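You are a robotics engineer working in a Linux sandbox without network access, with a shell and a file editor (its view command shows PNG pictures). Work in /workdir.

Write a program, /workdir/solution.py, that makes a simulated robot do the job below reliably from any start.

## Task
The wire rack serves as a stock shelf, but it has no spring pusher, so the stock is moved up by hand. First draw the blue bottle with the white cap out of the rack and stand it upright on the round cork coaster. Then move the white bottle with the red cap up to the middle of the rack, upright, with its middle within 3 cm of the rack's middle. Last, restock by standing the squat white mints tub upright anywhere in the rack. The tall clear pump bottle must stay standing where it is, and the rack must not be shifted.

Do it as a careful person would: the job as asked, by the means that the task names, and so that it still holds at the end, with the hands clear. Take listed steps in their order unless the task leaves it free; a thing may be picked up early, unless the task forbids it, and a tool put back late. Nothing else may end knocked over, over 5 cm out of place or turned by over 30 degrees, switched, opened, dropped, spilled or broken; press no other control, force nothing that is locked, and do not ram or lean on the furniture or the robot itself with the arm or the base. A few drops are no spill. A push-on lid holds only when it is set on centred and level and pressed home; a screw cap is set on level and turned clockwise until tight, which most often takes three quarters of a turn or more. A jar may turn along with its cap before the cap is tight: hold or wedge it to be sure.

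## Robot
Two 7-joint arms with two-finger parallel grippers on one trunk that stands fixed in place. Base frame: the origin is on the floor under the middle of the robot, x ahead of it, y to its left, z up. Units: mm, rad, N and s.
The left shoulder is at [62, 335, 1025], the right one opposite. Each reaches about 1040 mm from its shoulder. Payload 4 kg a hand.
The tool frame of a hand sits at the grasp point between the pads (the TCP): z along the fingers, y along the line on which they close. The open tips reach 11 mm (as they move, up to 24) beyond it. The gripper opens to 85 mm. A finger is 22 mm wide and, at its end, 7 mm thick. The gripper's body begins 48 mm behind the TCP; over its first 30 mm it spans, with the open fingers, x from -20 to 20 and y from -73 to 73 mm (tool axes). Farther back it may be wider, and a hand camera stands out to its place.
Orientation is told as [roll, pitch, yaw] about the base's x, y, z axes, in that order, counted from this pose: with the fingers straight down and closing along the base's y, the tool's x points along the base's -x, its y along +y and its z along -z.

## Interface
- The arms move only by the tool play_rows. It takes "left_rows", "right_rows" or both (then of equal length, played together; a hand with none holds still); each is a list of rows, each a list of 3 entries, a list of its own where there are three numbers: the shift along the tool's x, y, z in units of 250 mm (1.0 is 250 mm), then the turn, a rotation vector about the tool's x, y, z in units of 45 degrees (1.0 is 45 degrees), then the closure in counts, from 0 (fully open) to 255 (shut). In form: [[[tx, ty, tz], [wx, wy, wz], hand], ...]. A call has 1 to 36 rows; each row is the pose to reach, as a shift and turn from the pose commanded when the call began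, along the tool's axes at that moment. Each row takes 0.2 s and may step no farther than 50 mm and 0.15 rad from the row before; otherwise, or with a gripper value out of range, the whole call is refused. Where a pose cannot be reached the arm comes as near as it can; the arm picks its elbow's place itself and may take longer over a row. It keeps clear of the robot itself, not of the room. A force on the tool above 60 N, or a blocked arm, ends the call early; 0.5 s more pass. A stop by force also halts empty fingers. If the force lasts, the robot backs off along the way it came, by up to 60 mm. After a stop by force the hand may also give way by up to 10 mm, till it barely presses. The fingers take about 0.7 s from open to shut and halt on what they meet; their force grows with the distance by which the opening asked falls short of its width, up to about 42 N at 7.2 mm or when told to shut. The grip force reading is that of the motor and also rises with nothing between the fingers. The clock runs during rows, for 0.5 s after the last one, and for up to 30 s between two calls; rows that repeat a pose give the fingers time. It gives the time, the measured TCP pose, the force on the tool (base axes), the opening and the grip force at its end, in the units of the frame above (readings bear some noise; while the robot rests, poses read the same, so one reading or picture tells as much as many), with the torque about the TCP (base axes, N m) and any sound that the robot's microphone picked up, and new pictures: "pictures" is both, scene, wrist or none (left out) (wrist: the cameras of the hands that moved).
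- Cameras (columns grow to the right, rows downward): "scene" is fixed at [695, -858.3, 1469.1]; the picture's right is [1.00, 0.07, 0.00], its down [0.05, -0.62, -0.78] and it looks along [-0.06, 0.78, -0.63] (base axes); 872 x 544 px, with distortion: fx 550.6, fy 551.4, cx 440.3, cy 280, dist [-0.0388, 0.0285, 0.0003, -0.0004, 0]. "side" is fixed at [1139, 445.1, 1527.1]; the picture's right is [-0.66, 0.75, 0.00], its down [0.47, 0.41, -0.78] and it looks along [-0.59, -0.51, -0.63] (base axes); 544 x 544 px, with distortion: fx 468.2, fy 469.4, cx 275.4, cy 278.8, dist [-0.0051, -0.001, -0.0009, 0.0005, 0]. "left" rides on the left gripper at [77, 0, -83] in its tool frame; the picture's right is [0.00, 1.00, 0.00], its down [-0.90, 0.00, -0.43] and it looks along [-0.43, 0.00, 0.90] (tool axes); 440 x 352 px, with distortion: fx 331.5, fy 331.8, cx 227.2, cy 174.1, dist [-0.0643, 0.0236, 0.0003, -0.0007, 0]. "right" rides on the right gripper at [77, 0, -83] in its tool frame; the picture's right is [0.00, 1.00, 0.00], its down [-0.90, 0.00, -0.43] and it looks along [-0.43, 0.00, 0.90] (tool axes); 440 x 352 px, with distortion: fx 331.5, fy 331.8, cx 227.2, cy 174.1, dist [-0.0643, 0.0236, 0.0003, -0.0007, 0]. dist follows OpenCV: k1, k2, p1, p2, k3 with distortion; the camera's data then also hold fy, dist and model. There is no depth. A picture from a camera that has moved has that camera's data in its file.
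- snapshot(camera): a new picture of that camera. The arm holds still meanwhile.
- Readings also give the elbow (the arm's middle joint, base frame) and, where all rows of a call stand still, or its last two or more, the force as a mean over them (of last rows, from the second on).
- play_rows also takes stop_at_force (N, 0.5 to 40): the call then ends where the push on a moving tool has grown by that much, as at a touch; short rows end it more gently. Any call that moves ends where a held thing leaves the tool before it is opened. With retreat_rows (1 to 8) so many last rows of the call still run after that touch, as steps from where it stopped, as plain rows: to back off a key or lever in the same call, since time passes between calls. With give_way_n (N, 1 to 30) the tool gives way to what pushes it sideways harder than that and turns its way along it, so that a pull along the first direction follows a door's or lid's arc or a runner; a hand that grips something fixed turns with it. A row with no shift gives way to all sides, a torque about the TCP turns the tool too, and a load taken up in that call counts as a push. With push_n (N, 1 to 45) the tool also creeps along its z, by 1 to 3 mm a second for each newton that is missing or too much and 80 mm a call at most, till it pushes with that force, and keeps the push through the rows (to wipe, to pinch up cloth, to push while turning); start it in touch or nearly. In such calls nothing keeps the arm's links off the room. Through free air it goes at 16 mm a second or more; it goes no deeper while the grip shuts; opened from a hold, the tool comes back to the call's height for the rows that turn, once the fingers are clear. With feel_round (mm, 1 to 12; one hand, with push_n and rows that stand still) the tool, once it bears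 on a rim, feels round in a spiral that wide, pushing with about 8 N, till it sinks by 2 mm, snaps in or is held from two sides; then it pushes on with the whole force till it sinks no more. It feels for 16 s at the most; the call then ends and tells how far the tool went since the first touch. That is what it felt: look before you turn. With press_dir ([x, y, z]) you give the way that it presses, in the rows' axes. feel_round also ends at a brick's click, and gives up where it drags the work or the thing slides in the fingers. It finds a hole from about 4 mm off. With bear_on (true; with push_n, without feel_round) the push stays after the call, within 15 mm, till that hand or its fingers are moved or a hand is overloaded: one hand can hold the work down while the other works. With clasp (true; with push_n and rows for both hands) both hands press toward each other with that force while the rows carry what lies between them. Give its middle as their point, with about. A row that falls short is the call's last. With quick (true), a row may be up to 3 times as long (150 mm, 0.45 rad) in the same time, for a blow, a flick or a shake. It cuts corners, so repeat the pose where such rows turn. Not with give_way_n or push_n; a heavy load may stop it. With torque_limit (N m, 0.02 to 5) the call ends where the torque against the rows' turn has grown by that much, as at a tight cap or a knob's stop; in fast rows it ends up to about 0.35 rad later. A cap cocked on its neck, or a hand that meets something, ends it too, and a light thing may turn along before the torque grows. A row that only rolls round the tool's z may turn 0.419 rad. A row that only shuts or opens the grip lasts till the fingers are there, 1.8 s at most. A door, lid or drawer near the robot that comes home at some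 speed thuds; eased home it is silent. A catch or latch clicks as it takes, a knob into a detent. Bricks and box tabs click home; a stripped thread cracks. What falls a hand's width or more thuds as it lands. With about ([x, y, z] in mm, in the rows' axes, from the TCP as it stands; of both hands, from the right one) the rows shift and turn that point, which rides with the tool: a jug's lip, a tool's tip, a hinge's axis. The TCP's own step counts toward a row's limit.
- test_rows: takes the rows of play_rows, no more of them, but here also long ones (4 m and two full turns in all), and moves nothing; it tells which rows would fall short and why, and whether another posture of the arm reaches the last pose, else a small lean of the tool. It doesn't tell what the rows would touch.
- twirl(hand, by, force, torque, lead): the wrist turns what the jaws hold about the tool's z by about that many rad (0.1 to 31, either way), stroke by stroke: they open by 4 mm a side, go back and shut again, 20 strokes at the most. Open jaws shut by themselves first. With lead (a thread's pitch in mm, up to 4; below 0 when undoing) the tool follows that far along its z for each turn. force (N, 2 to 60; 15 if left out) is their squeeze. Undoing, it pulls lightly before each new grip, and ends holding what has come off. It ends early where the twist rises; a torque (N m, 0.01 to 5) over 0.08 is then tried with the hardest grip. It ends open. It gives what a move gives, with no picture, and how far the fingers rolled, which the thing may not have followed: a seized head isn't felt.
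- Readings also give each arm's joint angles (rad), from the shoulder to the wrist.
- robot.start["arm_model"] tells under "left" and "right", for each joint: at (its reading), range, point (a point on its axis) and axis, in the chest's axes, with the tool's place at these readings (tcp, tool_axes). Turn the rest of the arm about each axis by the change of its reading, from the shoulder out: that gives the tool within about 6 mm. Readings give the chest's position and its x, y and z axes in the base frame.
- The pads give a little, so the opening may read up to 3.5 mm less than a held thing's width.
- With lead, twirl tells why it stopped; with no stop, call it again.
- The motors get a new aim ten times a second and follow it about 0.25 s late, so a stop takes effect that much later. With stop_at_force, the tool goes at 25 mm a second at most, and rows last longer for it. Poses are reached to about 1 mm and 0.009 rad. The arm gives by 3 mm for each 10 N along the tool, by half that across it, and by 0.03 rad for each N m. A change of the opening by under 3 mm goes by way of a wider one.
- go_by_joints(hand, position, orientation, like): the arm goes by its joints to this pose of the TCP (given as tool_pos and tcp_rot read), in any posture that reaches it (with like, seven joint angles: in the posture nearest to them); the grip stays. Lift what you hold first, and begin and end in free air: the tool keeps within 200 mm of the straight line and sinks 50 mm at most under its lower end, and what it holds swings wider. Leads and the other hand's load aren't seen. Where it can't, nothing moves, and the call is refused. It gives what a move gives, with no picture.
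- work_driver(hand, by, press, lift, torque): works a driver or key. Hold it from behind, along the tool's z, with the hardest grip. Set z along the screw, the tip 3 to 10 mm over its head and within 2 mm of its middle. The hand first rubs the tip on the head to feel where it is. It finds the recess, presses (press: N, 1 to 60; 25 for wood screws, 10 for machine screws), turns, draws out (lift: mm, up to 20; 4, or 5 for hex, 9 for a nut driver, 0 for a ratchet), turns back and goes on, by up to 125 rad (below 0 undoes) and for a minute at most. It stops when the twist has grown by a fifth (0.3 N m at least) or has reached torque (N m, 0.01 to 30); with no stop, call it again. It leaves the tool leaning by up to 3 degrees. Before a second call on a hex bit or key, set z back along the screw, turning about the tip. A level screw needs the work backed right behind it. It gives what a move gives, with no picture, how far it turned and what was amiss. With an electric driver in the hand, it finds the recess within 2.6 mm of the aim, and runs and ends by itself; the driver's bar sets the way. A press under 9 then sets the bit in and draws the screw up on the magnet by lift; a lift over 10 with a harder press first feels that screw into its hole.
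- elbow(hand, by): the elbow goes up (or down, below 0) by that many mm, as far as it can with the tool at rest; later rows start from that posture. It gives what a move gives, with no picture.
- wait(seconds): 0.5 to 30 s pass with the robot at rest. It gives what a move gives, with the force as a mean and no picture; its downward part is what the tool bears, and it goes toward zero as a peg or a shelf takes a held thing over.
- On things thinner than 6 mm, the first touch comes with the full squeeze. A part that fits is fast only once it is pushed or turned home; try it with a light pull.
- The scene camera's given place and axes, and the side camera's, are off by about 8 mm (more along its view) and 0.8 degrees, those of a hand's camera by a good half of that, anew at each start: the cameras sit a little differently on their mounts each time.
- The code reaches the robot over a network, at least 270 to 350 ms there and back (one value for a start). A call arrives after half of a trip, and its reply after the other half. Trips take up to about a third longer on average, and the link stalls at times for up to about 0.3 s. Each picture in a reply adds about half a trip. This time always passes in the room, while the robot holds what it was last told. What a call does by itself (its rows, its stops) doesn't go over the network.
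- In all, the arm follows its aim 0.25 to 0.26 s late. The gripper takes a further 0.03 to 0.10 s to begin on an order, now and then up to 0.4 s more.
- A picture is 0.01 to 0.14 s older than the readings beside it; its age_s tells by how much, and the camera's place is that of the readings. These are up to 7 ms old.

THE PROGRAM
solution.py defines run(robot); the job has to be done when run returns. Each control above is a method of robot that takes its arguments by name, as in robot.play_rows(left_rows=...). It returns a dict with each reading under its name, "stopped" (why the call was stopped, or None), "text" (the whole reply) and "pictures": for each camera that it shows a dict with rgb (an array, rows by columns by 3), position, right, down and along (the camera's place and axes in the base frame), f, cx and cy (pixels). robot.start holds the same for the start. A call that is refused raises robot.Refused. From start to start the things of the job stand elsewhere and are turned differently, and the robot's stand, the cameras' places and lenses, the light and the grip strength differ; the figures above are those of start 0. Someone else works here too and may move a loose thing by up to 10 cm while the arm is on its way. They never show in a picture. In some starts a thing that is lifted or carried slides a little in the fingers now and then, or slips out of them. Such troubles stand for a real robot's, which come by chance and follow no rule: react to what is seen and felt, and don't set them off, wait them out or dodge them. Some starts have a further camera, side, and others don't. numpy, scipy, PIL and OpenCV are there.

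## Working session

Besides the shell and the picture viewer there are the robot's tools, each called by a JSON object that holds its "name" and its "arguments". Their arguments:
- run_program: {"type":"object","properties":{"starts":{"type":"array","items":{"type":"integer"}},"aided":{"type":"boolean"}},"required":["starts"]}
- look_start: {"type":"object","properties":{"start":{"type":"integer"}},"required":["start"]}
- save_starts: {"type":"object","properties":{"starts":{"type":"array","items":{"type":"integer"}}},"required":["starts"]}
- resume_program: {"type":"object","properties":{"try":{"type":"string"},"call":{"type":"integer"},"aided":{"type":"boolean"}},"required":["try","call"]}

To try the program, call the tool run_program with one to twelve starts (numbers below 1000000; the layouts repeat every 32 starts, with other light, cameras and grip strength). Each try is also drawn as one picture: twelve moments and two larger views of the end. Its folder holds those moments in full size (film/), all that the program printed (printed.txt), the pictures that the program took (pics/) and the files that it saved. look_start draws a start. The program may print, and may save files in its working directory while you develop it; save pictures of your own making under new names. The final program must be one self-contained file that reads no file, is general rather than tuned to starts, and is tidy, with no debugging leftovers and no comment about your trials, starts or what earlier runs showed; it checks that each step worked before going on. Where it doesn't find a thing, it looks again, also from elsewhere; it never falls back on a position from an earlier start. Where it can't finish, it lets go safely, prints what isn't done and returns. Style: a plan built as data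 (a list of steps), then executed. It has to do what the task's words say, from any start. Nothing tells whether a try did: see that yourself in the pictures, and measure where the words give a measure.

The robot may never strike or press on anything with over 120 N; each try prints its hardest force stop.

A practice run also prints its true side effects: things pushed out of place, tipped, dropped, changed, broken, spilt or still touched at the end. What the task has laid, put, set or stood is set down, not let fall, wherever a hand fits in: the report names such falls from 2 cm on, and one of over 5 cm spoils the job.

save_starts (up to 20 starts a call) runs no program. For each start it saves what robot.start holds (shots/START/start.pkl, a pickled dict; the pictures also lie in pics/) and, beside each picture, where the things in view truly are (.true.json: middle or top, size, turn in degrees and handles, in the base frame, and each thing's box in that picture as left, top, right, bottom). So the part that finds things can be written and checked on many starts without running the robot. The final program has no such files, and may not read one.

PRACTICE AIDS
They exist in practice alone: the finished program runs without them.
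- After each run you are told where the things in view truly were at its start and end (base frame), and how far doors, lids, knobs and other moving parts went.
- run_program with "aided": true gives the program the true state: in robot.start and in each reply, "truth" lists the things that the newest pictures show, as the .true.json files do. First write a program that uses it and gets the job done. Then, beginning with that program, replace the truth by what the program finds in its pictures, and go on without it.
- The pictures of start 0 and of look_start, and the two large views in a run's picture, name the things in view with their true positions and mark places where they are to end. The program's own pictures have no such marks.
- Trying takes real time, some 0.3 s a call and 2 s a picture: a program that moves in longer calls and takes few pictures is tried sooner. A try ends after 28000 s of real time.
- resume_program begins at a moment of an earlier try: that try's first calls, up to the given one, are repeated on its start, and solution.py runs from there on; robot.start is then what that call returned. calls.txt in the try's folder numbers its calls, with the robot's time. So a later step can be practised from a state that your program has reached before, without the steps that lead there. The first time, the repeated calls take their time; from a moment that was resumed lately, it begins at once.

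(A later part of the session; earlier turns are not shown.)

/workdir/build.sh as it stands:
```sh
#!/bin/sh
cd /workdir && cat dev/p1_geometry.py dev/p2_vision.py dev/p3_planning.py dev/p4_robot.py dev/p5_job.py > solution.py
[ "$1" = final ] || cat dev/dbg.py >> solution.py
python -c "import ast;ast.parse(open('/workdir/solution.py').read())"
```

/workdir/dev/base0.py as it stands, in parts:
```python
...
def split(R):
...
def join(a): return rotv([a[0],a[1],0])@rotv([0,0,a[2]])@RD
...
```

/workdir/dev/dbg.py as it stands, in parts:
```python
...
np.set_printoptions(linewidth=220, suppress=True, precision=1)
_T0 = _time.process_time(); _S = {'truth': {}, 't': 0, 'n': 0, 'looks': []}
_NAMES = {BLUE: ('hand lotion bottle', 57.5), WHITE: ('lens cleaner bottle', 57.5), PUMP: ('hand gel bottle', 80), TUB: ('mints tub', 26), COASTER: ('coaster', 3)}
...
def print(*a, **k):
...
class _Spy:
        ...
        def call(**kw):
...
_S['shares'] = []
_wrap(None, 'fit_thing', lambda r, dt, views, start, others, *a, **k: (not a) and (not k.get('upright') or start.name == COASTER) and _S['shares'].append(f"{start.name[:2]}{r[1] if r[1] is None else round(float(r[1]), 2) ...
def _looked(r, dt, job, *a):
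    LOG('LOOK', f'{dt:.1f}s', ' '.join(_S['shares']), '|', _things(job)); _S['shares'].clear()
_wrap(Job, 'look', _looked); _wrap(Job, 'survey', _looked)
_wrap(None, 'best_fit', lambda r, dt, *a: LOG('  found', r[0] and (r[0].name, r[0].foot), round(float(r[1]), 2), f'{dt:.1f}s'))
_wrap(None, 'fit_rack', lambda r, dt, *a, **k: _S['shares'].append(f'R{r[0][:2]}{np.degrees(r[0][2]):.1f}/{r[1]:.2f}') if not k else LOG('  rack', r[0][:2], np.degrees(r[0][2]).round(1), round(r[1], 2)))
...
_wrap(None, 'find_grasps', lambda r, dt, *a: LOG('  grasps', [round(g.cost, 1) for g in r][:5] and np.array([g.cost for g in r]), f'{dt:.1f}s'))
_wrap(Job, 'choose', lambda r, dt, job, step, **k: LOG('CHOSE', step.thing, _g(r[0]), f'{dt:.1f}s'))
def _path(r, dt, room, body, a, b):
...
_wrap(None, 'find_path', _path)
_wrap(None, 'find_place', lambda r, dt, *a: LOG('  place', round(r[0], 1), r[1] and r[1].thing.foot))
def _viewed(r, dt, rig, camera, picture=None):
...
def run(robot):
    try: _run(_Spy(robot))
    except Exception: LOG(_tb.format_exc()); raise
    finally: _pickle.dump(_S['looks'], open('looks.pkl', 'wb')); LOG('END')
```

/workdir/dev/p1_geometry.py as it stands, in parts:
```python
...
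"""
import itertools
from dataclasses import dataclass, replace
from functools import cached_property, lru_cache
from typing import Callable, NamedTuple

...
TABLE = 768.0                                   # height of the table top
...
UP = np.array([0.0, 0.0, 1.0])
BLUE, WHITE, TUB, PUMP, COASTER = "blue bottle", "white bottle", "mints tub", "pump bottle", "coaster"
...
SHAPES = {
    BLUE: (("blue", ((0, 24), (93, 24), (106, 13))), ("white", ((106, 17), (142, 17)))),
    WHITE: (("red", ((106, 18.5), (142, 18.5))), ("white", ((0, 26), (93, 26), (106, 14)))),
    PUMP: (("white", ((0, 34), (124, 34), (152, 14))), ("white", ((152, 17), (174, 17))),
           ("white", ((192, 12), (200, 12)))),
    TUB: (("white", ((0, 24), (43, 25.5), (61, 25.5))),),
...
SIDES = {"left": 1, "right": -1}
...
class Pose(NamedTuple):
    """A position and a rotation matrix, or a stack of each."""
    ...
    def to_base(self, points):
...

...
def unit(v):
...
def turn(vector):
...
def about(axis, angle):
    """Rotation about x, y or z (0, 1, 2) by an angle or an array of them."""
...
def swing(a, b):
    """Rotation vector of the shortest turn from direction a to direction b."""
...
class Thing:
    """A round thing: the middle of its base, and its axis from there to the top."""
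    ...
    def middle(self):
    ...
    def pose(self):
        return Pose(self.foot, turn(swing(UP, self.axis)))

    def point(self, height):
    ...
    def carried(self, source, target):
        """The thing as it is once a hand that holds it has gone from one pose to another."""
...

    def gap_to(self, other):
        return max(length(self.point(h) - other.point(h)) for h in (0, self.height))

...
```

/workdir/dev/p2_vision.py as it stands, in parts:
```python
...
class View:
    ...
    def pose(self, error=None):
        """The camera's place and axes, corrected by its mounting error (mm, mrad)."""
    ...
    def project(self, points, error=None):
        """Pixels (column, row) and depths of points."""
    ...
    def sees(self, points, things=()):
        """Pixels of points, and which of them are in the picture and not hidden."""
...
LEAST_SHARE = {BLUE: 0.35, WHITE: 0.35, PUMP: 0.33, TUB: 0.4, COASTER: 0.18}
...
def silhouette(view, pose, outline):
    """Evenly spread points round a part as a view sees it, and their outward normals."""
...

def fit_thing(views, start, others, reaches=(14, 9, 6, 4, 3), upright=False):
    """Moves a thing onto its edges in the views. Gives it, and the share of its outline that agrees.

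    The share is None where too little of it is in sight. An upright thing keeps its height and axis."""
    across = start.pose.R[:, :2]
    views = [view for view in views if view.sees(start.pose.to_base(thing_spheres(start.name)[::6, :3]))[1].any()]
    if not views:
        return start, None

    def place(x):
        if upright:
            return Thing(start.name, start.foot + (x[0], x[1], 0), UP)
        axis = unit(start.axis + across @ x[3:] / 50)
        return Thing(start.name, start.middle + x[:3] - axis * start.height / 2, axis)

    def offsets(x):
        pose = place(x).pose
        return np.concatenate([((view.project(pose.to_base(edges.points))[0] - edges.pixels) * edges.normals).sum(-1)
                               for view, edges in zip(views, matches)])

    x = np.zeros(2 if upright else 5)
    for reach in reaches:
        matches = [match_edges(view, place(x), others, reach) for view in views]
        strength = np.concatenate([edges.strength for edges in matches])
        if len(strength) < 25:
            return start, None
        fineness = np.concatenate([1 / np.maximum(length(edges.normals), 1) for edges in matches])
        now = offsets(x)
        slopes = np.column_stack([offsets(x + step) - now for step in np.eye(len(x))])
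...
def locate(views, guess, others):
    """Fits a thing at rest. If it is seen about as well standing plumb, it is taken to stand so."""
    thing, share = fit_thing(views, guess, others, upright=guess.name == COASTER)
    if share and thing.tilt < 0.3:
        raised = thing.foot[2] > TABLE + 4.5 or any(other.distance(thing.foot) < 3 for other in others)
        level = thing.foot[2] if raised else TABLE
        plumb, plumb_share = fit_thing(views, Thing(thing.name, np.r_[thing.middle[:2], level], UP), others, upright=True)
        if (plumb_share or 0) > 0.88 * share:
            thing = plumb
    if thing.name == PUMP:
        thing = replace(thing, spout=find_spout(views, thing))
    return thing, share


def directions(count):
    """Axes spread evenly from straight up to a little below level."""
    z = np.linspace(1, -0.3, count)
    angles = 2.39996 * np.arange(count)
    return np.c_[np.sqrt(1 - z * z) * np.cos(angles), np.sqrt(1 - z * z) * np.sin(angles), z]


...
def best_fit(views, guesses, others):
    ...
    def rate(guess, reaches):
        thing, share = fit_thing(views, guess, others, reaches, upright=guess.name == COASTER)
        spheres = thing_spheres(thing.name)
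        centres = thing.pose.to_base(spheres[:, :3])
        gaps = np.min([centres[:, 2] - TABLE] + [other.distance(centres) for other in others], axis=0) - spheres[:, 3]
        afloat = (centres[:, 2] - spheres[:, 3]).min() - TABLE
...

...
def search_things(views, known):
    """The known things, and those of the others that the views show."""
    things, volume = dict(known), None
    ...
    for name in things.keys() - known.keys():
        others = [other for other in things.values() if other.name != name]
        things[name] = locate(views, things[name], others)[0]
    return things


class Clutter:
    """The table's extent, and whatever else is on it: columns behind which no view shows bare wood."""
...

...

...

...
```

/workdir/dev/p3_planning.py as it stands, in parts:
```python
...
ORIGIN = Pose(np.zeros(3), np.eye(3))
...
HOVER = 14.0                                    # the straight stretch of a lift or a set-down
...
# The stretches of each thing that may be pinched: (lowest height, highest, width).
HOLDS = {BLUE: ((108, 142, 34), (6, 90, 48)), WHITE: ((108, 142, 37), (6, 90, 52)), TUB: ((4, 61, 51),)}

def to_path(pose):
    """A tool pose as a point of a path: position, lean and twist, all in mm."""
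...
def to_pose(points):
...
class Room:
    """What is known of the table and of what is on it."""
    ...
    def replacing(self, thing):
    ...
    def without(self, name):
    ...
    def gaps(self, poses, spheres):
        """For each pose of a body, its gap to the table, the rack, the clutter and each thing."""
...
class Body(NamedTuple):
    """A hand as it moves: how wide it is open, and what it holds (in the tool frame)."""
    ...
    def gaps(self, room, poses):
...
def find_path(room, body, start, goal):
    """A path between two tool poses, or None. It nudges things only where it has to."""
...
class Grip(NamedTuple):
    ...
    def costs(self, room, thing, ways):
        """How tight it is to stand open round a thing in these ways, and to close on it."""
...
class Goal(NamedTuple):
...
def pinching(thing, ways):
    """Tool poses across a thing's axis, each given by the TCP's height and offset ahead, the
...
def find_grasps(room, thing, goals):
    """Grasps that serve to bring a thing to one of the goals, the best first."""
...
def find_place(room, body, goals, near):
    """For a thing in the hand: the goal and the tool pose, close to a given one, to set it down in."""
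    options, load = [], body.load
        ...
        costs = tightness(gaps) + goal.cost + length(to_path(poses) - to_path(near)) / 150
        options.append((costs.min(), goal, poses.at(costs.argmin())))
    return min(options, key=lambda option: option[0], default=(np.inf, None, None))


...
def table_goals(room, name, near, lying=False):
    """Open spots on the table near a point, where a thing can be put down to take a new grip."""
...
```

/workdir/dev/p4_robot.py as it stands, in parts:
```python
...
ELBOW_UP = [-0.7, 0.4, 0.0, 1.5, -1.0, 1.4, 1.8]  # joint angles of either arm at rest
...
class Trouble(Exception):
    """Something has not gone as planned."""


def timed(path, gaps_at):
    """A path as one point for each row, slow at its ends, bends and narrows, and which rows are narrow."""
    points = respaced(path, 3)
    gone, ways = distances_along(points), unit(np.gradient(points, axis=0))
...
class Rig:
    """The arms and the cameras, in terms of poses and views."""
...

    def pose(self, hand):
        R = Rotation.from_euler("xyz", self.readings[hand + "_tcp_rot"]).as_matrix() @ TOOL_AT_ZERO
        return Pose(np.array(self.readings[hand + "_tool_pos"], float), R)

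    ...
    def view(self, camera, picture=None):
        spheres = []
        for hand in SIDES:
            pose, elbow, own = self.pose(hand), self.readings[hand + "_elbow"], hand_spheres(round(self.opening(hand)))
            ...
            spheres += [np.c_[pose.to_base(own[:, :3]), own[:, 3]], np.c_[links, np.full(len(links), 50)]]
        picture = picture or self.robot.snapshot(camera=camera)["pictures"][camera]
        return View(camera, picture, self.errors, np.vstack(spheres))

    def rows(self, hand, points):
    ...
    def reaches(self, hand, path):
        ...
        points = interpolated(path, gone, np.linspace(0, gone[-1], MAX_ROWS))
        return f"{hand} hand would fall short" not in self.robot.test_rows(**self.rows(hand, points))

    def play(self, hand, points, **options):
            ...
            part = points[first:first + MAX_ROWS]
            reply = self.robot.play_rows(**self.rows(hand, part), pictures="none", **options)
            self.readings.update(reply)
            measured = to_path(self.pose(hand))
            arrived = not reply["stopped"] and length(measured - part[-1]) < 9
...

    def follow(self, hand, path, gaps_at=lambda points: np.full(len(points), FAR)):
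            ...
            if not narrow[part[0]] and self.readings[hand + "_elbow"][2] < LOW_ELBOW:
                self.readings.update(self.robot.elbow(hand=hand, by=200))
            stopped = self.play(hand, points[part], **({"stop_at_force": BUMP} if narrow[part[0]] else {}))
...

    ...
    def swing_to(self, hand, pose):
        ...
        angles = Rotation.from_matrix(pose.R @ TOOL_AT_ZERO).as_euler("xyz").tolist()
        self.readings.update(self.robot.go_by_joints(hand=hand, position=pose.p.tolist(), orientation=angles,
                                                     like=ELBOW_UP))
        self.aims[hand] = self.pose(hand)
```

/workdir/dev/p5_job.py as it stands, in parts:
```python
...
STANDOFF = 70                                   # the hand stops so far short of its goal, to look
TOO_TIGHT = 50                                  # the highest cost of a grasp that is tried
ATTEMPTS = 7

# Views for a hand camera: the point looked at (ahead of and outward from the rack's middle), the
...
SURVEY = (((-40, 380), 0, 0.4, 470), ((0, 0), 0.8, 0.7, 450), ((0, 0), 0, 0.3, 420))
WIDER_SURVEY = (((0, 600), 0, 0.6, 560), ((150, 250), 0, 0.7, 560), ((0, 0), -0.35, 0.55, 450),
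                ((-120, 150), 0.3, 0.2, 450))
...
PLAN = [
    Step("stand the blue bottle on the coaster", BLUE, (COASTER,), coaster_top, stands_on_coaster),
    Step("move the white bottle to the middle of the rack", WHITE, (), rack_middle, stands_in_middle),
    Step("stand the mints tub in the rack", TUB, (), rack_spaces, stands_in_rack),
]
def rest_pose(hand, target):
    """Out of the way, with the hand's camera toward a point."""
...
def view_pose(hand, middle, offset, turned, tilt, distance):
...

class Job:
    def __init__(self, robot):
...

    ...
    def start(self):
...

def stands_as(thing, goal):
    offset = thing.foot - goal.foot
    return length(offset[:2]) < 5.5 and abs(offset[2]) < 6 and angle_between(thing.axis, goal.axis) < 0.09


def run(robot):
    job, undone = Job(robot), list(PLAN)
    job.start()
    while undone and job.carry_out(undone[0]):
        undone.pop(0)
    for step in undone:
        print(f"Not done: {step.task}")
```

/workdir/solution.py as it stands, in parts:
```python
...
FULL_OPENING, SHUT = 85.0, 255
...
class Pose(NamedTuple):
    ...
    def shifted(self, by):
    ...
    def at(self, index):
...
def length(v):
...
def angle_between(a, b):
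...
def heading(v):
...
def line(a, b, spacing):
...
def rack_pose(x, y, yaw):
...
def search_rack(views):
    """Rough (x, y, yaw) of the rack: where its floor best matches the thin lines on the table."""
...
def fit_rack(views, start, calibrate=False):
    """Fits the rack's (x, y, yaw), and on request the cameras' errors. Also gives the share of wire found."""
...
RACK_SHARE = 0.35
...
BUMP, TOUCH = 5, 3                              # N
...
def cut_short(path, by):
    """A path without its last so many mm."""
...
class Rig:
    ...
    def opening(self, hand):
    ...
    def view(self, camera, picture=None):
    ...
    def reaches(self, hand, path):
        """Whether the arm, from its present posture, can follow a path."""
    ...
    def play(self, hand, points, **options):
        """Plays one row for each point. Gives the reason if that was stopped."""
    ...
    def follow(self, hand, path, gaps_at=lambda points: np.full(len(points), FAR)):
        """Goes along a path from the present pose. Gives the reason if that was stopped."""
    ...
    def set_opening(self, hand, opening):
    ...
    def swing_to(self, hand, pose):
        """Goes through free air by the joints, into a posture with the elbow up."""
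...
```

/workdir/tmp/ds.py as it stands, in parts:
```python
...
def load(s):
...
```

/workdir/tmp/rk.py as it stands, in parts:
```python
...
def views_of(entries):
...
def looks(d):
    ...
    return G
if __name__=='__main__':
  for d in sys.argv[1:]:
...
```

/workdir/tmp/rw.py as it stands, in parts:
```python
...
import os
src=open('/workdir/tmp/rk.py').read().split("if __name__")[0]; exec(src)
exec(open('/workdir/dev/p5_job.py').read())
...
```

```bash
cd /workdir && cat > tmp/ov.py <<'EOF'
import sys; sys.argv0=list(sys.argv); _a=sys.argv[1:]; sys.argv=sys.argv[:1]
exec(open('/workdir/tmp/rk.py').read().split("if __name__")[0])
def overlay(V, things, centre, out, size=150, zoom=330):
    tiles=[]
    for v in V:
        img=np.ascontiguousarray(v.picture['rgb'][...,::-1]) if False else np.ascontiguousarray(v.picture['rgb'])
        c,dep=v.project(centre[None]); r=size/2*v.picture['f']/max(dep[0],60); s=zoom/(2*r)
        M=np.array([[s,0,zoom/2-s*c[0,0]],[0,s,zoom/2-s*c[0,1]]])
        t=cv2.warpAffine(img,M,(zoom,zoom),flags=cv2.INTER_CUBIC)[...,::-1].copy()
        for th,col in things:
            for colour,outline in SHAPES[th.name]:
                pts,_=silhouette(v,th.pose,outline)
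                if len(pts)==0: continue
                px,seen=v.sees(th.pose.to_base(pts),[th])
                for p,sn in zip(px,seen): cv2.circle(t,tuple(np.round(p*s+M[:,2]).astype(int).tolist()),2 if sn else 1,col,-1)
        cv2.putText(t,v.camera,(4,14),0,0.5,(255,255,255),1); tiles.append(t)
    return np.hstack(tiles)
EOF
cat > tmp/o1.py <<'EOF'
exec(open('/workdir/tmp/ov.py').read())
G=looks('/workdir/runs/012_start2034'); rows=[]
for g in G:
    n=g[-1][0]
    if n in (92,99,133):
        V=views_of(g); rd=g[-1][3]; rig=Rig.__new__(Rig); rig.readings=rd; P=rig.pose('right'); print(n,P.p,P.R[:,2])
        th={92:Thing(TUB,np.array([807,-95,TABLE+74.]),UP),99:Thing(TUB,np.array([819,-88,TABLE+10.]),UP),133:Thing(TUB,np.array([819,-88,TABLE+10.]),UP)}[n]
        rows.append(overlay(V,[(th,(0,255,0))],th.middle,None))
cv2.imwrite('/workdir/tmp/o1.png',np.vstack(rows))
EOF
python tmp/o1.py
```

```text
92 [802.3 -95.4 892.4] [ 0.2  0.5 -0.8]
99 [820.1 -92.7 832.7] [ 0.1  0.6 -0.8]
133 [819.9 -90.3 831.7] [ 0.2  0.5 -0.9]
```

View /workdir/tmp/o1.png

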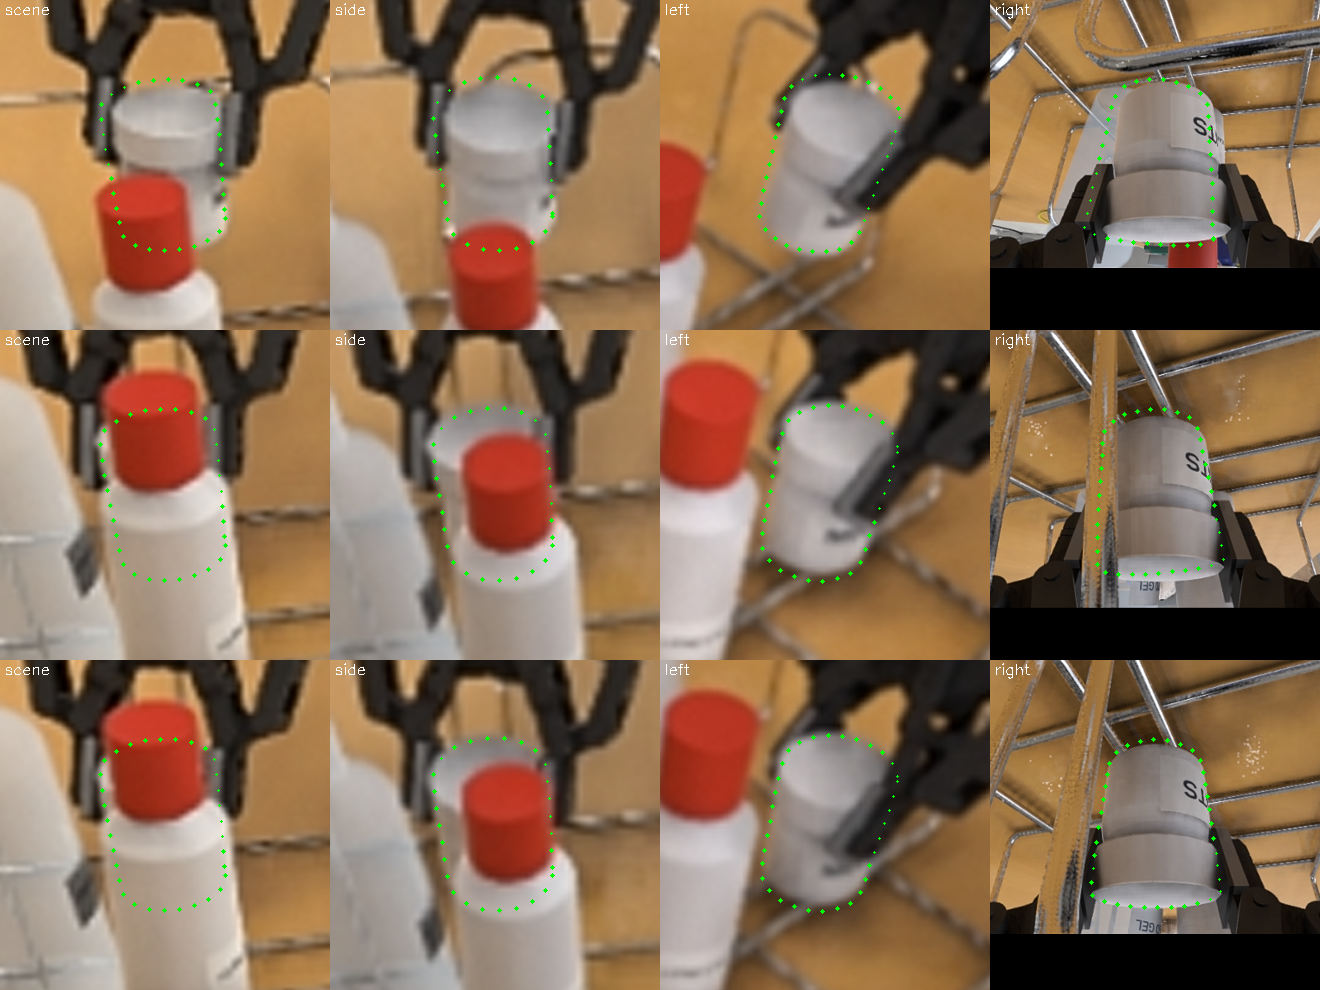

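```bash
cd /workdir && python - <<'EOF'
import glob,re
for d in sorted(glob.glob('runs/0[01]*_start*')):
    try: L=open(d+'/log.txt').read().split('\n')
    except: continue
    out=[];cur=None
    for l in L:
        m=re.search(r'CHOSE (\w+) \w+ (\w) c[\d.]+ h(\d+).*lean(-?\d+)',l)
        if m: cur=m; seen=[]; continue
        m=re.search(r'play (\w) 2 .* op ([\d.]+)',l)
        if m and cur:
            seen.append(float(m[2]))
            if len(seen)==2: out.append(f'{cur[1][:2]} h{cur[3]} l{cur[4]} {seen[1]}'); cur=None
    print(d[5:],' | '.join(out))
EOF
cat shots/0/pics/000_scene.true.json | python -c "
import json,sys
for t in json.load(sys.stdin): print(t)" | cut -c1-250
```

```text
005_start36 
005_start68 
006_start33 bl h127 l45 34.0 | wh h128 l31 36.1 | mi h56 l13 50.8
006_start36 
007_start35 bl h50 l66 66.6 | wh h72 l53 70.3 | mi h46 l16 69.1
007_start36 bl h128 l41 52.4 | wh h74 l52 69.9 | mi h51 l33 69.1
007_start40 bl h51 l65 66.0 | wh h126 l44 55.3 | mi h51 l19 68.5
007_start41 bl h118 l96 52.4 | wh h131 l75 36.4 | mi h56 l33 69.1
007_start52 bl h78 l84 47.5 | wh h71 l46 70.3 | mi h49 l15 68.9
007_start55 bl h123 l73 33.6 | wh h133 l71 55.2 | mi h33 l46 69.0
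007_start59 bl h44 l66 47.9 | wh h128 l44 55.3 | mi h49 l53 69.2 | mi h51 l15 69.4
007_start62 bl h142 l33 33.9 | wh h132 l52 55.0 | mi h52 l15 69.3
008_start43 bl h128 l47 52.5 | wh h149 l21 55.3
008_start49 bl h127 l45 52.5 | wh h147 l28 44.6 | wh h128 l35 54.6 | wh h129 l35 55.3 | wh h69 l63 69.9 | wh h73 l59 70.6 | wh h71 l63 70.3
008_start58 bl h127 l47 52.5 | wh h149 l22 55.0 | wh h127 l37 55.1 | wh h128 l17 36.2 | wh h127 l32 55.0 | wh h128 l29 55.2 | wh h70 l90 51.8
008_start64 bl h125 l43 34.0 | wh h148 l20 55.2 | mi h48 l17 68.7
008_start92 bl h45 l62 47.8 | wh h31 l62 85.4 | wh h37 l82 60.7 | wh h21 l68 60.5 | wh h124 l85 36.0 | mi h52 l24 69.1
010_start75 bl h126 l45 52.6 | wh h146 l20 55.3 | mi h48 l15 68.6
010_start81 bl h127 l45 52.2
010_start90 bl h127 l46 52.5 | wh h148 l19 55.3 | mi h48 l14 68.8
010_start96 bl h125 l43 52.6 | wh h148 l20 54.9 | mi h47 l16 69.1
011_start106 bl h128 l41 52.5 | wh h131 l53 55.0 | mi h54 l22 69.1
011_start111 bl h125 l45 33.7 | wh h134 l65 54.9 | mi h53 l23 69.1
011_start113 bl h127 l45 52.5 | wh h132 l28 85.3 | wh h134 l29 85.2 | wh h132 l29 35.7 | mi h48 l20 69.2
011_start114 bl h128 l41 33.8
011_start120 bl h128 l41 33.9 | wh h127 l47 54.6 | mi h52 l34 69.1
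011_start121 bl h128 l33 52.7 | wh h129 l37 55.2 | mi h50 l16 69.2
011_start124 bl h47 l62 66.6 | wh h40 l65 85.2 | wh h49 l73 60.1 | wh h127 l41 55.3 | mi h50 l24 69.4
011_start125 bl h128 l41 34.3 | wh h80 l43 70.0 | mi h58 l29 69.2
012_start1010 bl h128 l41 52.5 | wh h133 l53 54.7 | mi h54 l21 69.0
012_start2034 bl h128 l41 52.2 | wh h132 l52 54.8 | mi h52 l32 68.9
012_start3003 bl h51 l63 47.1 | wh h128 l44 55.2 | mi h55 l52 50.8
012_start4005 bl h128 l32 52.3 | wh h129 l40 55.0 | mi h56 l26 69.4
012_start5007 bl h127 l44 33.8 | wh h133 l65 55.2 | mi h53 l22 69.3
012_start6012 bl h42 l61 47.8 | wh h66 l83 50.7 | wh h126 l48 54.6 | mi h50 l24 69.1
012_start7013 bl h128 l32 52.3 | wh h129 l40 55.0 | mi h55 l25 69.1
012_start8014 bl h129 l37 52.2 | wh h128 l43 55.4 | mi h54 l21 69.1
time_s
things
```

```bash
cd /workdir && python - <<'EOF'
import glob,re,json
for t in json.load(open('shots/0/pics/000_scene.true.json'))['things']: print(str(t)[:260])
for d in sorted(glob.glob('runs/0[01]*_start*')):
    try: L=open(d+'/log.txt').read().split('\n')
    except: continue
    out=[];cur=None
    for l in L:
        m=re.search(r'CHOSE (\w+) \w+ (\w) c[\d.]+ h(\d+).*lean(-?\d+)',l)
        if m: cur=m; continue
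        m=re.search(r'play (\w) 2 .* op ([\d.]+)',l)
        if m and cur and cur[1]=='mints' and float(m[2])<56: out.append(f'h{cur[3]} l{cur[4]} {m[2]}'); cur=None
    if out: print(d[5:],' | '.join(out),end=' ;; ')
EOF
```

```text
{'name': 'hand lotion bottle', 'centre': [702.0, -214.0, 825.0], 'size': [48.0, 48.0, 115.0], 'yaw': -90.0, 'tilt': 0, 'foot_top_z': [768.0, 883.0], 'box': [452, 322, 482, 378]}
{'name': 'coaster', 'top': [633.0, 227.0, 774.0], 'size': [80.0, 80.0], 'yaw': 82.0}
{'name': 'lens cleaner bottle', 'centre': [890.0, -242.0, 827.0], 'size': [52.0, 52.0, 115.0], 'yaw': -91.0, 'tilt': 4, 'foot_top_z': [768.0, 886.0], 'box': [564, 338, 601, 398]}
{'name': 'wire rack', 'top': [767.0, -156.0, 778.0], 'size': [280.0, 240.0], 'yaw': -90.0}
{'name': 'mints tub', 'centre': [720.0, -449.0, 794.0], 'size': [48.0, 48.0, 52.0], 'yaw': -90.0, 'tilt': 0, 'foot_top_z': [768.0, 820.0], 'box': [455, 482, 491, 510]}
{'name': 'hand gel bottle', 'centre': [827.0, -233.0, 848.0], 'size': [68.0, 68.0, 160.0], 'yaw': -92.0, 'tilt': 0, 'foot_top_z': [768.0, 928.0], 'box': [519, 309, 571, 395]}
{'name': 'hand lotion cap', 'centre': [702.0, -214.0, 892.0], 'size': [34.0, 34.0, 36.0], 'yaw': -90.0, 'tilt': 0, 'foot_top_z': [874.0, 910.0], 'box': [457, 299, 480, 330]}
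{'name': 'coaster', 'centre': [633.0, 227.0, 771.0], 'size': [100.0, 100.0, 6.0], 'yaw': 82.0, 'tilt': 0, 'foot_top_z': [768.0, 774.0], 'box': [422, 214, 465, 239]}
{'name': 'mints cap', 'centre': [720.0, -449.0, 820.0], 'size': [51.0, 51.0, 18.0], 'yaw': -90.0, 'tilt': 0, 'foot_top_z': [811.0, 829.0], 'box': [454, 453, 494, 495]}
{'name': 'gel pump', 'centre': [827.0, -226.0, 961.0], 'handles': [[827.0, -233.0, 968.0]], 'moves': 'slides', 'axis': [0.0, 0.0, -1.0], 'now': -0.0, 'shut_open': [0.0, 14.0], 'box': [546, 274, 564, 303]}
{'name': 'gel pump collar', 'centre': [827.0, -233.0, 860.0], 'size': [34.0, 34.0, 164.0], 'yaw': -92.0, 'tilt': 0, 'foot_top_z': [778.0, 942.0], 'box': [539, 296, 564, 378]}
006_start33 h56 l13 50.8 ;; 007_start35 h46 l16 50.8 ;; 007_start36 h51 l33 50.9 ;; 007_start40 h51 l19 50.5 ;; 007_start41 h56 l33 51.2 ;; 007_start52 h49 l15 50.8 ;; 007_start55 h33 l46 48.1 ;; 007_start59 h49 l53 51.0 | h51 l15 50.7 ;; 007_start62 h52 l15 50.9 ;; 008_start64 h48 l17 50.2 ;; 008_start92 h52 l24 50.9 ;; 010_start75 h48 l15 50.9 ;; 010_start90 h48 l14 50.6 ;; 010_start96 h47 l16 50.6 ;; 011_start106 h54 l22 51.0 ;; 011_start111 h53 l23 50.7 ;; 011_start113 h48 l20 50.7 ;; 011_start120 h52 l34 50.2 ;; 011_start121 h50 l16 50.8 ;; 011_start124 h50 l24 50.9 ;; 011_start125 h58 l29 50.9 ;; 012_start1010 h54 l21 50.9 ;; 012_start2034 h52 l32 51.0 ;; 012_start3003 h55 l52 50.8 ;; 012_start4005 h56 l26 50.8 ;; 012_start5007 h53 l22 50.7 ;; 012_start6012 h50 l24 50.8 ;; 012_start7013 h55 l25 50.7 ;; 012_start8014 h54 l21 50.8 ;; 
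```

```bash
cd /workdir && cp -r dev dev_v1 && python - <<'EOF'
import re
def sub(path, a, b, n=1):
    s=open(path).read(); assert s.count(a)>=1, (path,a); assert n!=1 or s.count(a)==1, (path,a,s.count(a)); open(path,'w').write(s.replace(a,b))
p1,p2,p3,p4='dev/p1_geometry.py','dev/p2_vision.py','dev/p3_planning.py','dev/p4_robot.py'
sub(p1,"import itertools\nfrom dataclasses","import itertools\nfrom collections import Counter\nfrom contextlib import suppress\nfrom dataclasses")
sub(p1,"        return Pose(self.foot, turn(swing(UP, self.axis)))\n","        return Pose(self.foot, turn(swing(UP, self.axis + (1e-6, 0, 0))))\n")
sub(p1,"    def gap_to(self, other):","    def reversed(self):\n        return Thing(self.name, self.point(self.height), -self.axis)\n\n    def gap_to(self, other):")
sub(p2,"reaches=(14, 9, 6, 4, 3), upright=False):","reaches=(14, 9, 6, 4, 3), freedoms=5):")
sub(p2,"""    The share is None where too little of it is in sight. An upright thing keeps its height and axis.\"\"\"
""","""    The share is None where too little of it is in sight. With 3 freedoms the thing keeps its axis,
    with 2 its height as well.\"\"\"
""")
sub(p2,"""        if upright:
            return Thing(start.name, start.foot + (x[0], x[1], 0), UP)
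""","""        x = np.pad(x, (0, 5 - len(x)))
""")
sub(p2,"x = np.zeros(2 if upright else 5)","x = np.zeros(2 if start.name == COASTER else freedoms)")
sub(p2,"fit_thing(views, guess, others, upright=guess.name == COASTER)\n","fit_thing(views, guess, others)\n")
sub(p2,"fit_thing(views, guess, others, reaches, upright=guess.name == COASTER)","fit_thing(views, guess, others, reaches)")
sub(p2,"""        level = thing.foot[2] if raised else TABLE
        plumb, plumb_share = fit_thing(views, Thing(thing.name, np.r_[thing.middle[:2], level], UP), others, upright=True)
""","""        foot = np.r_[thing.middle[:2], thing.foot[2] if raised else TABLE]
        plumb, plumb_share = fit_thing(views, Thing(thing.name, foot, UP), others, freedoms=2)
""")
sub(p2,"""def directions(count):""",'''def locate_held(views, expected, hand, others):
    """Fits a thing in the hand. It is taken to have slid or turned there only if that fits clearly better."""
    kept, kept_share = fit_thing(views, expected, others, (5, 3), freedoms=3)
    guesses = [expected]
    if (kept_share or 0) < 0.55:
        downward = unit(hand.R[2, 1] * hand.R[:, 1] - UP)
        guesses = [expected.carried(hand, Pose(hand.p + slide * downward, hand.R @ about(1, angle)))
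                   for slide in (0, 20, 40, 60) for angle in (0, -0.3, 0.3, -0.7, 0.7)]
    moved, share = max((fit_thing(views, guess, others) for guess in guesses), key=lambda fit: fit[1] or 0)
    if (share or 0) > max((kept_share or 0) / 0.88, LEAST_SHARE[expected.name]):
        return moved
    return kept if (kept_share or 0) > LEAST_SHARE[expected.name] else expected


def directions(count):''')
sub(p2,"""class Clutter:""",'''def others_than(things, name):
    return [thing for thing in things.values() if thing.name != name]


def track_things(views, things, held=None):
    """Checks on the things that are not held, and searches for those that have moved or are missing.

    Gives the things, and the names of those that are not found."""
    things, lost = dict(things), SHAPES.keys() - things.keys()
    for name in (name for name in things if name != held):
        fit, share = locate(views, things[name], others_than(things, name))
        if share is not None and share < LEAST_SHARE[name]:
            lost.add(name)
        elif fit.gap_to(things[name]) > 3:
            things[name] = fit
    found = search_things(views, {name: thing for name, thing in things.items() if name not in lost})
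    return {**things, **found}, lost - found.keys()


class Clutter:''')
sub(p2,"""        others = [other for other in things.values() if other.name != name]
        things[name] = locate(views, things[name], others)[0]
""","""        things[name] = locate(views, things[name], others_than(things, name))[0]
""")
sub(p3,"TUB: ((4, 61, 51),)}","TUB: ((41, 61, 51),)}")
sub(p4,'''    """Something has not gone as planned."""
''','''    """Something has not gone as planned."""


class Stopped(Trouble):
    """A move has ended early."""
''')
sub(p4,"""    def pose(self, hand):
        R =""","""    def call(self, control, **arguments):
        try:
            reply = control(**arguments)
        except self.robot.Refused as refusal:
            raise Trouble(f"a call was refused: {refusal}") from refusal
        self.readings.update(reply)
        return reply

    def pose(self, hand):
        R =""")
sub(p4,"""        spheres = []
        for hand in SIDES:""","""        picture = picture or self.call(self.robot.snapshot, camera=camera)["pictures"][camera]
        spheres = []
        for hand in SIDES:""")
sub(p4,"""        picture = picture or self.robot.snapshot(camera=camera)["pictures"][camera]
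""","")
sub(p4,"""        return f"{hand} hand would fall short" not in self.robot.test_rows(**self.rows(hand, points))""",
"""        return f"{hand} hand would fall short" not in self.call(self.robot.test_rows, **self.rows(hand, points))["text"]""")
sub(p4,"""            reply = self.robot.play_rows(**self.rows(hand, part), pictures="none", **options)
            self.readings.update(reply)
""","""            reply = self.call(self.robot.play_rows, **self.rows(hand, part), pictures="none", **options)
""")
sub(p4,"self.readings.update(self.robot.elbow(hand=hand, by=200))","self.call(self.robot.elbow, hand=hand, by=200)")
sub(p4,"""        self.readings.update(self.robot.go_by_joints(hand=hand, position=pose.p.tolist(), orientation=angles,
                                                     like=ELBOW_UP))
""","""        self.call(self.robot.go_by_joints, hand=hand, position=pose.p.tolist(), orientation=angles, like=ELBOW_UP)
""")
EOF
grep -n "test" runs/012_start2034/log.txt | head -3; grep -h "fall short" runs/0*/log.txt | head -3 | cut -c1-400; head -c 1500 runs/012_start2034/calls.txt
```

```text
21:[19 47s cpu32]    test every row is in reach
51:[50 128s cpu60]    test every row is in reach
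77:[77 192s cpu82]    test every row is in reach
[19 47s cpu74]    test left hand would fall short: row 10, 11, 12, 13, 14, 15, 16, 17 (row 10: joint 1 at its end (1 is at the shoulder); short by 22.0 mm and 0.105 rad; another posture of the arm reaches the last pose)
[20 47s cpu85]    test left hand would fall short: row 11, 12, 13, 14, 15, 16, 17, 18, 19, 20, 21 (row 11: joint 1 at its end (1 is at the shoulder); short by 32.0 mm and 0.175 rad; another posture of the arm reaches the last pose)
[21 47s cpu133]    test left hand would fall short: row 9, 10, 11, 12, 13, 14, 15, 16, 17 (row 9: joint 1 at its end (1 is at the shoulder); short by 4.0 mm and 0.017 rad; another posture of the arm reaches the last pose)
1 5.0 s go_by_joints
2 9.7 s go_by_joints
3 10.0 s snapshot
4 10.8 s snapshot
5 14.7 s play_rows
6 15.0 s snapshot
7 20.1 s play_rows
8 20.5 s snapshot
9 24.4 s play_rows
10 24.8 s snapshot
11 28.8 s play_rows
12 32.5 s play_rows
13 32.9 s snapshot
14 38.0 s play_rows
15 38.4 s snapshot
16 42.3 s play_rows
17 42.7 s snapshot
18 46.7 s play_rows
19 77.1 s test_rows
20 78.8 s play_rows
21 83.0 s play_rows
22 83.3 s snapshot
23 84.2 s snapshot
24 84.9 s snapshot
25 85.5 s snapshot
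26 89.3 s play_rows
27 92.1 s play_rows
28 93.7 s play_rows
29 97.9 s play_rows
30 101.8 s play_rows
31 102.1 s snapshot
32 102.8 s snapshot
33 103.4 s snapshot
34 104.0 s snapshot
35 108.1 s play_rows
36 111.8 s play_rows
37 112.2 s snapshot
38 112.9 s snapshot
39 113.6 s snapshot
40 114.2 s snapshot
41 117.2 s play_rows
42 120.7 s play_rows
43 124.9 s play_rows
44 126.5 s play_rows
45 127.6 s go_by_joints
46 128.0 s snapshot
47 128.6 s snapshot
48 129.2 s snapshot
49 129.8 s snapshot
50 148.2 s test_rows
51 149.9 s play_rows
52 154.1 s play_rows
53 154.4 s snapshot
54 155.1 s snapshot
55 155.8 s snapshot
56 156.4 s snapshot
57 160.6 s play_rows
58 163.5 s play_rows
59 165.2 s play_rows
60 168.8 s play_rows
61 170.7 s play_rows
62 172.5 s play_rows
63 176.0 s play_rows
64 176.5 s snapshot
65 177.2 s snapshot
66 177.8 s snapshot
67 178.3 s snapshot
68 181.4 s play_rows
69 185.2 s play_rows
70 189.2 s play_rows
71 190.9 s play_rows
72 192.5 s go_by_joints
73 192.9 s snapshot
74 193.6 s snapshot
75 194.2
```

```bash
cd /workdir && grep -c "fall short" runs/0*/log.txt | grep -v ":0"; grep -n "would fall short" runs/0*/solution.py | sed 's/.*runs/runs/' | awk -F: '{print $1, $3}' | cut -c1-170 | awk '{k=substr($0,index($0,"return")); if(k!=p) print; p=k}'
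```

```text
runs/006_start36/log.txt:19
runs/007_start52/log.txt:1
runs/007_start59/log.txt:2
runs/006_start33/solution.py         return f"{hand} hand would fall short" not in self.robot.test_rows(**self.rows(hand, points[
runs/007_start35/solution.py         return f"{hand} hand would fall short" not in self.robot.test_rows(**self.rows(hand, points))
```

```bash
cd /workdir && grep -A3 "fall short" runs/007_start52/log.txt runs/007_start59/log.txt | cut -c1-330; grep -n "would fall short" runs/006_start36/solution.py
```

```text
runs/007_start52/log.txt:[49 133s cpu54]    test left hand would fall short: row 16, 17, 18, 19, 20, 21, 22, 23, 24, 25, 26, 27, 28, 29, 30, 31, 32, 33, 34, 35, 36 (row 16: joint 7 at its end (1 is at the shoulder); short by 4.0 mm and 0.017 rad; another posture of the arm reaches the last pose)
runs/007_start52/log.txt-[49 133s cpu56]   path L653 c796 top1190 1.2s ends 60.0 8.8
runs/007_start52/log.txt-[49 133s cpu57]   path L261 c803 top908 1.6s ends -1.2 13.5
runs/007_start52/log.txt-[50 133s cpu57]    test every row is in reach
--
runs/007_start59/log.txt:[127 291s cpu99]    test left hand would fall short: row 5, 6, 7, 8, 9, 10, 11, 12, 13, 14, 15, 16, 17, 18, 19, 20, 21, 22, 23, 24, 25, 26, 27, 28, 29, 30, 31, 32, 33, 34, 35, 36 (row 5: joint 7 at its end (1 is at the shoulder); short by 6.0 mm and 0.017 rad; another posture of the arm reaches the last 
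runs/007_start59/log.txt-[127 291s cpu100]   path L450 c829 top1190 0.9s ends 60.0 4.0
runs/007_start59/log.txt-[127 291s cpu101]   path L392 c839 top960 1.3s ends -0.6 11.3
runs/007_start59/log.txt:[128 291s cpu101]    test left hand would fall short: row 5, 6, 7, 8, 9, 10, 11, 12, 13, 14, 15, 16, 17, 18, 19, 20, 21, 22, 23, 24, 25, 26, 27, 28, 29, 30, 31, 32, 33, 34, 35, 36 (row 5: joint 7 at its end (1 is at the shoulder); short by 4.0 mm and 0.017 rad; another posture of the arm reaches the last
runs/007_start59/log.txt-[128 291s cpu102]   path L486 c627 top1190 1.0s ends 60.0 9.0
runs/007_start59/log.txt-[128 291s cpu103]   path L367 c736 top958 1.3s ends -0.6 13.2
runs/007_start59/log.txt-[129 291s cpu103]    test every row is in reach
1047:        return f"{hand} hand would fall short" not in self.robot.test_rows(**self.rows(hand, points[:MAX_ROWS]))
```

```bash
cd /workdir && python - <<'EOF'
s=open('dev/p5_job.py').read()
head=s[:s.index('class Job:')]
head=head.replace("ATTEMPTS = 7\n","ROUNDS = 14                                     # how often a thing is taken up in all, at the most\nREGRIPS = 2\n")
body='''def stands_as(thing, goal):
    offset = thing.foot - goal.foot
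    return length(offset[:2]) < 5.5 and abs(offset[2]) < 6 and angle_between(thing.axis, goal.axis) < 0.09


class Job:
    def __init__(self, robot):
        self.rig, self.room = Rig(robot), None
        self.hand = None                        # the hand that is at work
        self.grip = self.load = None            # how it grips, and what it holds (in the tool frame)
        self.source = None                      # where that thing came from
        self.lost = set()                       # things that are not where they were last seen
        self.placed = set()                     # things that the hand has set down
        self.regrips = Counter()

    # -------- looking

    def survey(self):
        """Looks at the table from several sides, and from further ones if something is missing."""
        if self.room is None:
            views = [self.rig.view(camera, picture) for camera, picture in self.rig.robot.start["pictures"].items()]
            middle, known = rack_pose(*search_rack(views)).p, {}
        else:
            middle, known = self.room.rack.p, self.room.things
        for hand in SIDES:
            self.rig.swing_to(hand, rest_pose(hand, middle))
        views = [self.rig.view(camera) for camera in self.rig.fixed_cameras]
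        for spots in (SURVEY, WIDER_SURVEY):
            for hand in SIDES:
                for spot in spots:
                    self.rig.follow(hand, to_path(view_pose(hand, middle, *spot)))
                    views.append(self.rig.view(hand))
                self.rig.follow(hand, to_path(rest_pose(hand, middle)))
            place, share = fit_rack(views, search_rack(views), calibrate=True)
            rack = rack_pose(*place)
            middle = rack.p
            if share > RACK_SHARE:
                things, self.lost = track_things(views, known)
                seen = [thing for name, thing in things.items() if name not in self.lost]
                self.room = Room(rack, things, Clutter(views, rack, seen), self.rig.aims)
                if not self.lost:
                    return
        if self.room is None:
            raise Trouble("the rack is not to be seen")

    def look(self):
        """Checks on the rack and on every thing with all cameras, from where they are."""
        views = [self.rig.view(camera) for camera in self.rig.errors]
        self.check_hold()
        things, rack, held = dict(self.room.things), self.room.rack, self.load and self.load.name
        place, share = fit_rack(views, np.r_[rack.p[:2], heading(rack.R[:, 0])])
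        if share < RACK_SHARE:
            place, share = fit_rack(views, search_rack(views))
        if share > RACK_SHARE:
            rack = rack_pose(*place)
        if held:
            hand = self.rig.pose(self.hand)
            things[held] = locate_held(views, self.load.carried(ORIGIN, hand), hand, others_than(things, held))
            self.load = things[held].carried(hand, ORIGIN)
        things, self.lost = track_things(views, things, held)
        self.room = replace(self.room, rack=rack, things=things)

    def expect(self, *names):
        for name in self.lost.intersection(names):
            raise Trouble(f"the {name} is not to be seen")

    def check_hold(self):
        if self.load is not None and self.rig.opening(self.hand) < 22:
            name, self.load = self.load.name, None
            self.room = self.room.without(name)
            raise Trouble(f"the {name} has slipped out of the fingers")

    # -------- moving

    def body(self):
        return Body(self.hand, self.rig.opening(self.hand), self.load)

    def path_to(self, pose):
        path = find_path(self.room, self.body(), self.rig.aims[self.hand], pose)
        if path is None:
            raise Trouble("there is no free way")
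        return path

    def travel(self, path):
        def gaps_at(points):
            return self.body().gaps(self.room, to_pose(points))[:, :-1].min(-1)

        stopped = self.rig.follow(self.hand, path[1:], gaps_at)
        self.check_hold()
        if stopped and length(to_path(self.rig.pose(self.hand)) - path[-1]) > 7:
            raise Stopped(stopped)

    def feel_down(self, depth):
        """Lowers the hand slowly. Tells whether that ends in a touch."""
        here = self.rig.aims[self.hand]
        stopped = self.rig.play(self.hand, line(to_path(here), to_path(here.shifted(-depth * UP)), 1.5),
                                stop_at_force=TOUCH)
        self.check_hold()
        return stopped is not None

    def clear_hand(self):
        """Puts what is held down on the table or back in its place, and takes the hand out of the way."""
        if self.hand is None:
            return
        self.look()
        if self.load is not None:
            name, here = self.load.name, self.rig.aims[self.hand]
            spots = [spot for lying in (False, True) for spot in table_goals(self.room, name, here.p, lying)]
            self.put(lambda room: [Goal(self.source, 3), *spots], here)
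        pose = rest_pose(self.hand, self.room.rack.p)
        self.travel(self.path_to(pose))
        self.rig.set_opening(self.hand, FULL_OPENING)
        self.rig.swing_to(self.hand, pose)
        self.hand = None

    # -------- taking a thing and putting it down

    def choose(self, step):
        """A grasp that the arm can carry out, and its way there. It may lead to a spot on the table."""
        room, thing, goals = self.room, self.room.things[step.thing], step.goals(self.room)
        grasps = find_grasps(room, thing, goals)
        for lying, extra in ((False, 6), (True, 9)):
            if goals and self.regrips[step.thing] < REGRIPS and (not grasps or grasps[0].cost > extra + 2):
                spots = table_goals(room, step.thing, goals[0].thing.foot, lying)
                spots = [Goal(spot.thing, spot.cost + extra, True) for spot in spots]
                grasps = sorted(grasps + find_grasps(room, thing, spots), key=lambda grasp: grasp.cost)
        for grasp in (grasp for grasp in grasps if grasp.cost < TOO_TIGHT):
            hand = grasp.grip.hand
            pick, place = pinching(thing, grasp.ways[0]), pinching(grasp.goal.thing, grasp.ways[1])
            loaded = Body(hand, grasp.grip.hold[2], thing.carried(pick, ORIGIN))
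            there = find_path(room, Body(hand, grasp.grip.opening), self.rig.aims[hand], pick)
            onward = None if there is None else find_path(room, loaded, pick, place.shifted(HOVER * UP))
            if onward is not None and self.rig.reaches(hand, np.vstack([there, onward, to_path(place)])):
                return grasp, there
        self.lost.add(step.thing)
        raise Trouble(f"there is no way to move the {step.thing} as things are seen to stand")

    def take(self, name, grasp, path):
        """Goes up to a thing, checks that it is still there, and closes the fingers on it."""
        self.hand, self.grip, planned = grasp.grip.hand, grasp.grip, self.room.things[name]
        self.rig.set_opening(self.hand, self.grip.opening)
        self.travel(cut_short(path, STANDOFF))
        self.look()
        self.expect(name)
        self.source = self.room.things[name]
        if self.source.gap_to(planned) > 8:
            raise Trouble(f"the {name} is not where it was")
        self.travel(self.path_to(pinching(self.source, grasp.ways[0])))
        self.placed.discard(name)
        self.rig.set_opening(self.hand, 0)
        too_thin = self.grip.hold[2] - self.rig.opening(self.hand)
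        if not -4 < too_thin < (1.8 if name == TUB else 6):
            self.rig.set_opening(self.hand, self.grip.opening)
            if name == TUB and 0 < too_thin < 6:    # only its width tells its lid from its foot
                self.room = self.room.replacing(self.source.reversed())
            raise Trouble(f"the fingers have not found the {name} as expected")
        self.load = self.source.carried(self.rig.pose(self.hand), ORIGIN)

    def put(self, goals, near, needs=()):
        """Stands the thing in the hand on one of the goals. Lets go once it is felt and seen to be there."""
        name = self.load.name
        for _ in range(6):
            cost, near = find_place(self.room, self.body()._replace(opening=self.grip.opening), goals(self.room), near)
            if cost > TOO_TIGHT:
                raise Trouble(f"there is no room for the {name}")
            path, touched = self.path_to(near.shifted(HOVER * UP)), False
            with suppress(Stopped):
                if length(path[-1] - path[0]) > STANDOFF + 25:
                    self.travel(cut_short(path, STANDOFF - HOVER))
                else:
                    self.travel(path)
                    touched = self.feel_down(HOVER + 7)
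            self.look()
            self.expect(*needs)
            if touched and any(stands_as(self.room.things[name], goal.thing) for goal in goals(self.room)):
                self.load = None
                self.rig.set_opening(self.hand, self.grip.opening)
                self.placed.add(name)
                return
            if touched:
                self.travel(np.array([to_path(self.rig.aims[self.hand].shifted(by * UP)) for by in (0, HOVER)]))
        raise Trouble(f"the {name} could not be set down")

    def work_at(self, step):
        """Brings the step's thing to its goal, or to a spot from which it can be taken better."""
        self.expect(step.thing, *step.needs)
        grasp, path = self.choose(step)
        self.take(step.thing, grasp, path)
        place = pinching(grasp.goal.thing, grasp.ways[1])
        if grasp.goal.regrip:
            self.regrips[step.thing] += 1
            self.put(lambda room: [grasp.goal], place)
        else:
            self.put(step.goals, place, step.needs)

    # -------- the whole job

    def steps_left(self, plan):
        return [step for step in plan if step.thing not in self.placed - self.lost or not step.done(self.room)]

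    def take_stock(self):
        if self.hand is not None:
            self.clear_hand()
            self.look()
        if self.room is None or self.lost:
            self.survey()

    def execute(self, plan):
        """Works at the first step that is not seen to be done, until there is none or the rounds run out."""
        for rounds_left in range(ROUNDS, -1, -1):
            try:
                self.take_stock()
                left = self.steps_left(plan)
                if not left or not rounds_left:
                    return
                self.work_at(left[0])
            except Trouble as trouble:
                print(f"Trouble: {trouble}")

    def leave(self):
        """If a hand is still at work: lowers what it holds till that rests, lets go and backs off."""
        if self.hand is None:
            return
        with suppress(Trouble):
            if self.load is not None:
                self.feel_down(self.rig.aims[self.hand].p[2] - TABLE)
        with suppress(Trouble):
            self.rig.set_opening(self.hand, self.grip.opening)
            here = self.rig.aims[self.hand]
            back = here.shifted(30 * UP - 120 * here.R[:, 2])
            self.rig.play(self.hand, line(to_path(here), to_path(back), 5), stop_at_force=BUMP)


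def run(robot):
    job = Job(robot)
    try:
        job.execute(PLAN)
    finally:
        job.leave()
        for step in job.steps_left(PLAN):
            print(f"Not done: {step.task}")
'''
open('dev/p5_job.py','w').write(head+body)
s=open('dev/p3_planning.py').read()
s=s.replace('''    """For a thing in the hand: the goal and the tool pose, close to a given one, to set it down in."""''','''    """The cost and the tool pose, close to a given one, of the best way to set down a thing in the hand."""''')
s=s.replace("options.append((costs.min(), goal, poses.at(costs.argmin())))","options.append((costs.min(), poses.at(costs.argmin())))").replace("default=(np.inf, None, None))","default=(np.inf, None))")
open('dev/p3_planning.py','w').write(s)
s=open('dev/dbg.py').read()
s=s.replace("(not a) and (not k.get('upright') or start.name == COASTER) and","(not a or k.get('freedoms') == 3) and k.get('freedoms') != 2 and")
s=s.replace("f\"{start.name[:2]}{r[1]","f\"{start.name[:2].upper() if k else start.name[:2]}{r[1]")
s=s.replace("round(r[0], 1), r[1] and r[1].thing.foot))","round(r[0], 1), r[1] and r[1].p))")
s=s.replace("lambda r, dt, job, step, **k:","lambda r, dt, job, step:")
s=s.replace("_S['shares'].clear()\n","_S['shares'].clear()\n    _S['states'].append((_S['n'], tuple(job.room.rack), {n: (t.foot, t.axis, t.spout) for n, t in job.room.things.items()}, job.load and job.load.name, job.hand))\n")
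s=s.replace("'looks': []}","'looks': [], 'states': []}")
s=s.replace("finally: _pickle.dump(_S['looks'], open('looks.pkl', 'wb'));","finally: _pickle.dump(_S['looks'], open('looks.pkl', 'wb')); _pickle.dump(_S['states'], open('states.pkl', 'wb'));")
open('dev/dbg.py','w').write(s)
EOF
./build.sh && python -m pyflakes solution.py 2>&1 | head; python -c "
exec(open('solution.py').read()); print('ok')"
```

```text
python3.13: No module named pyflakes
ok
```

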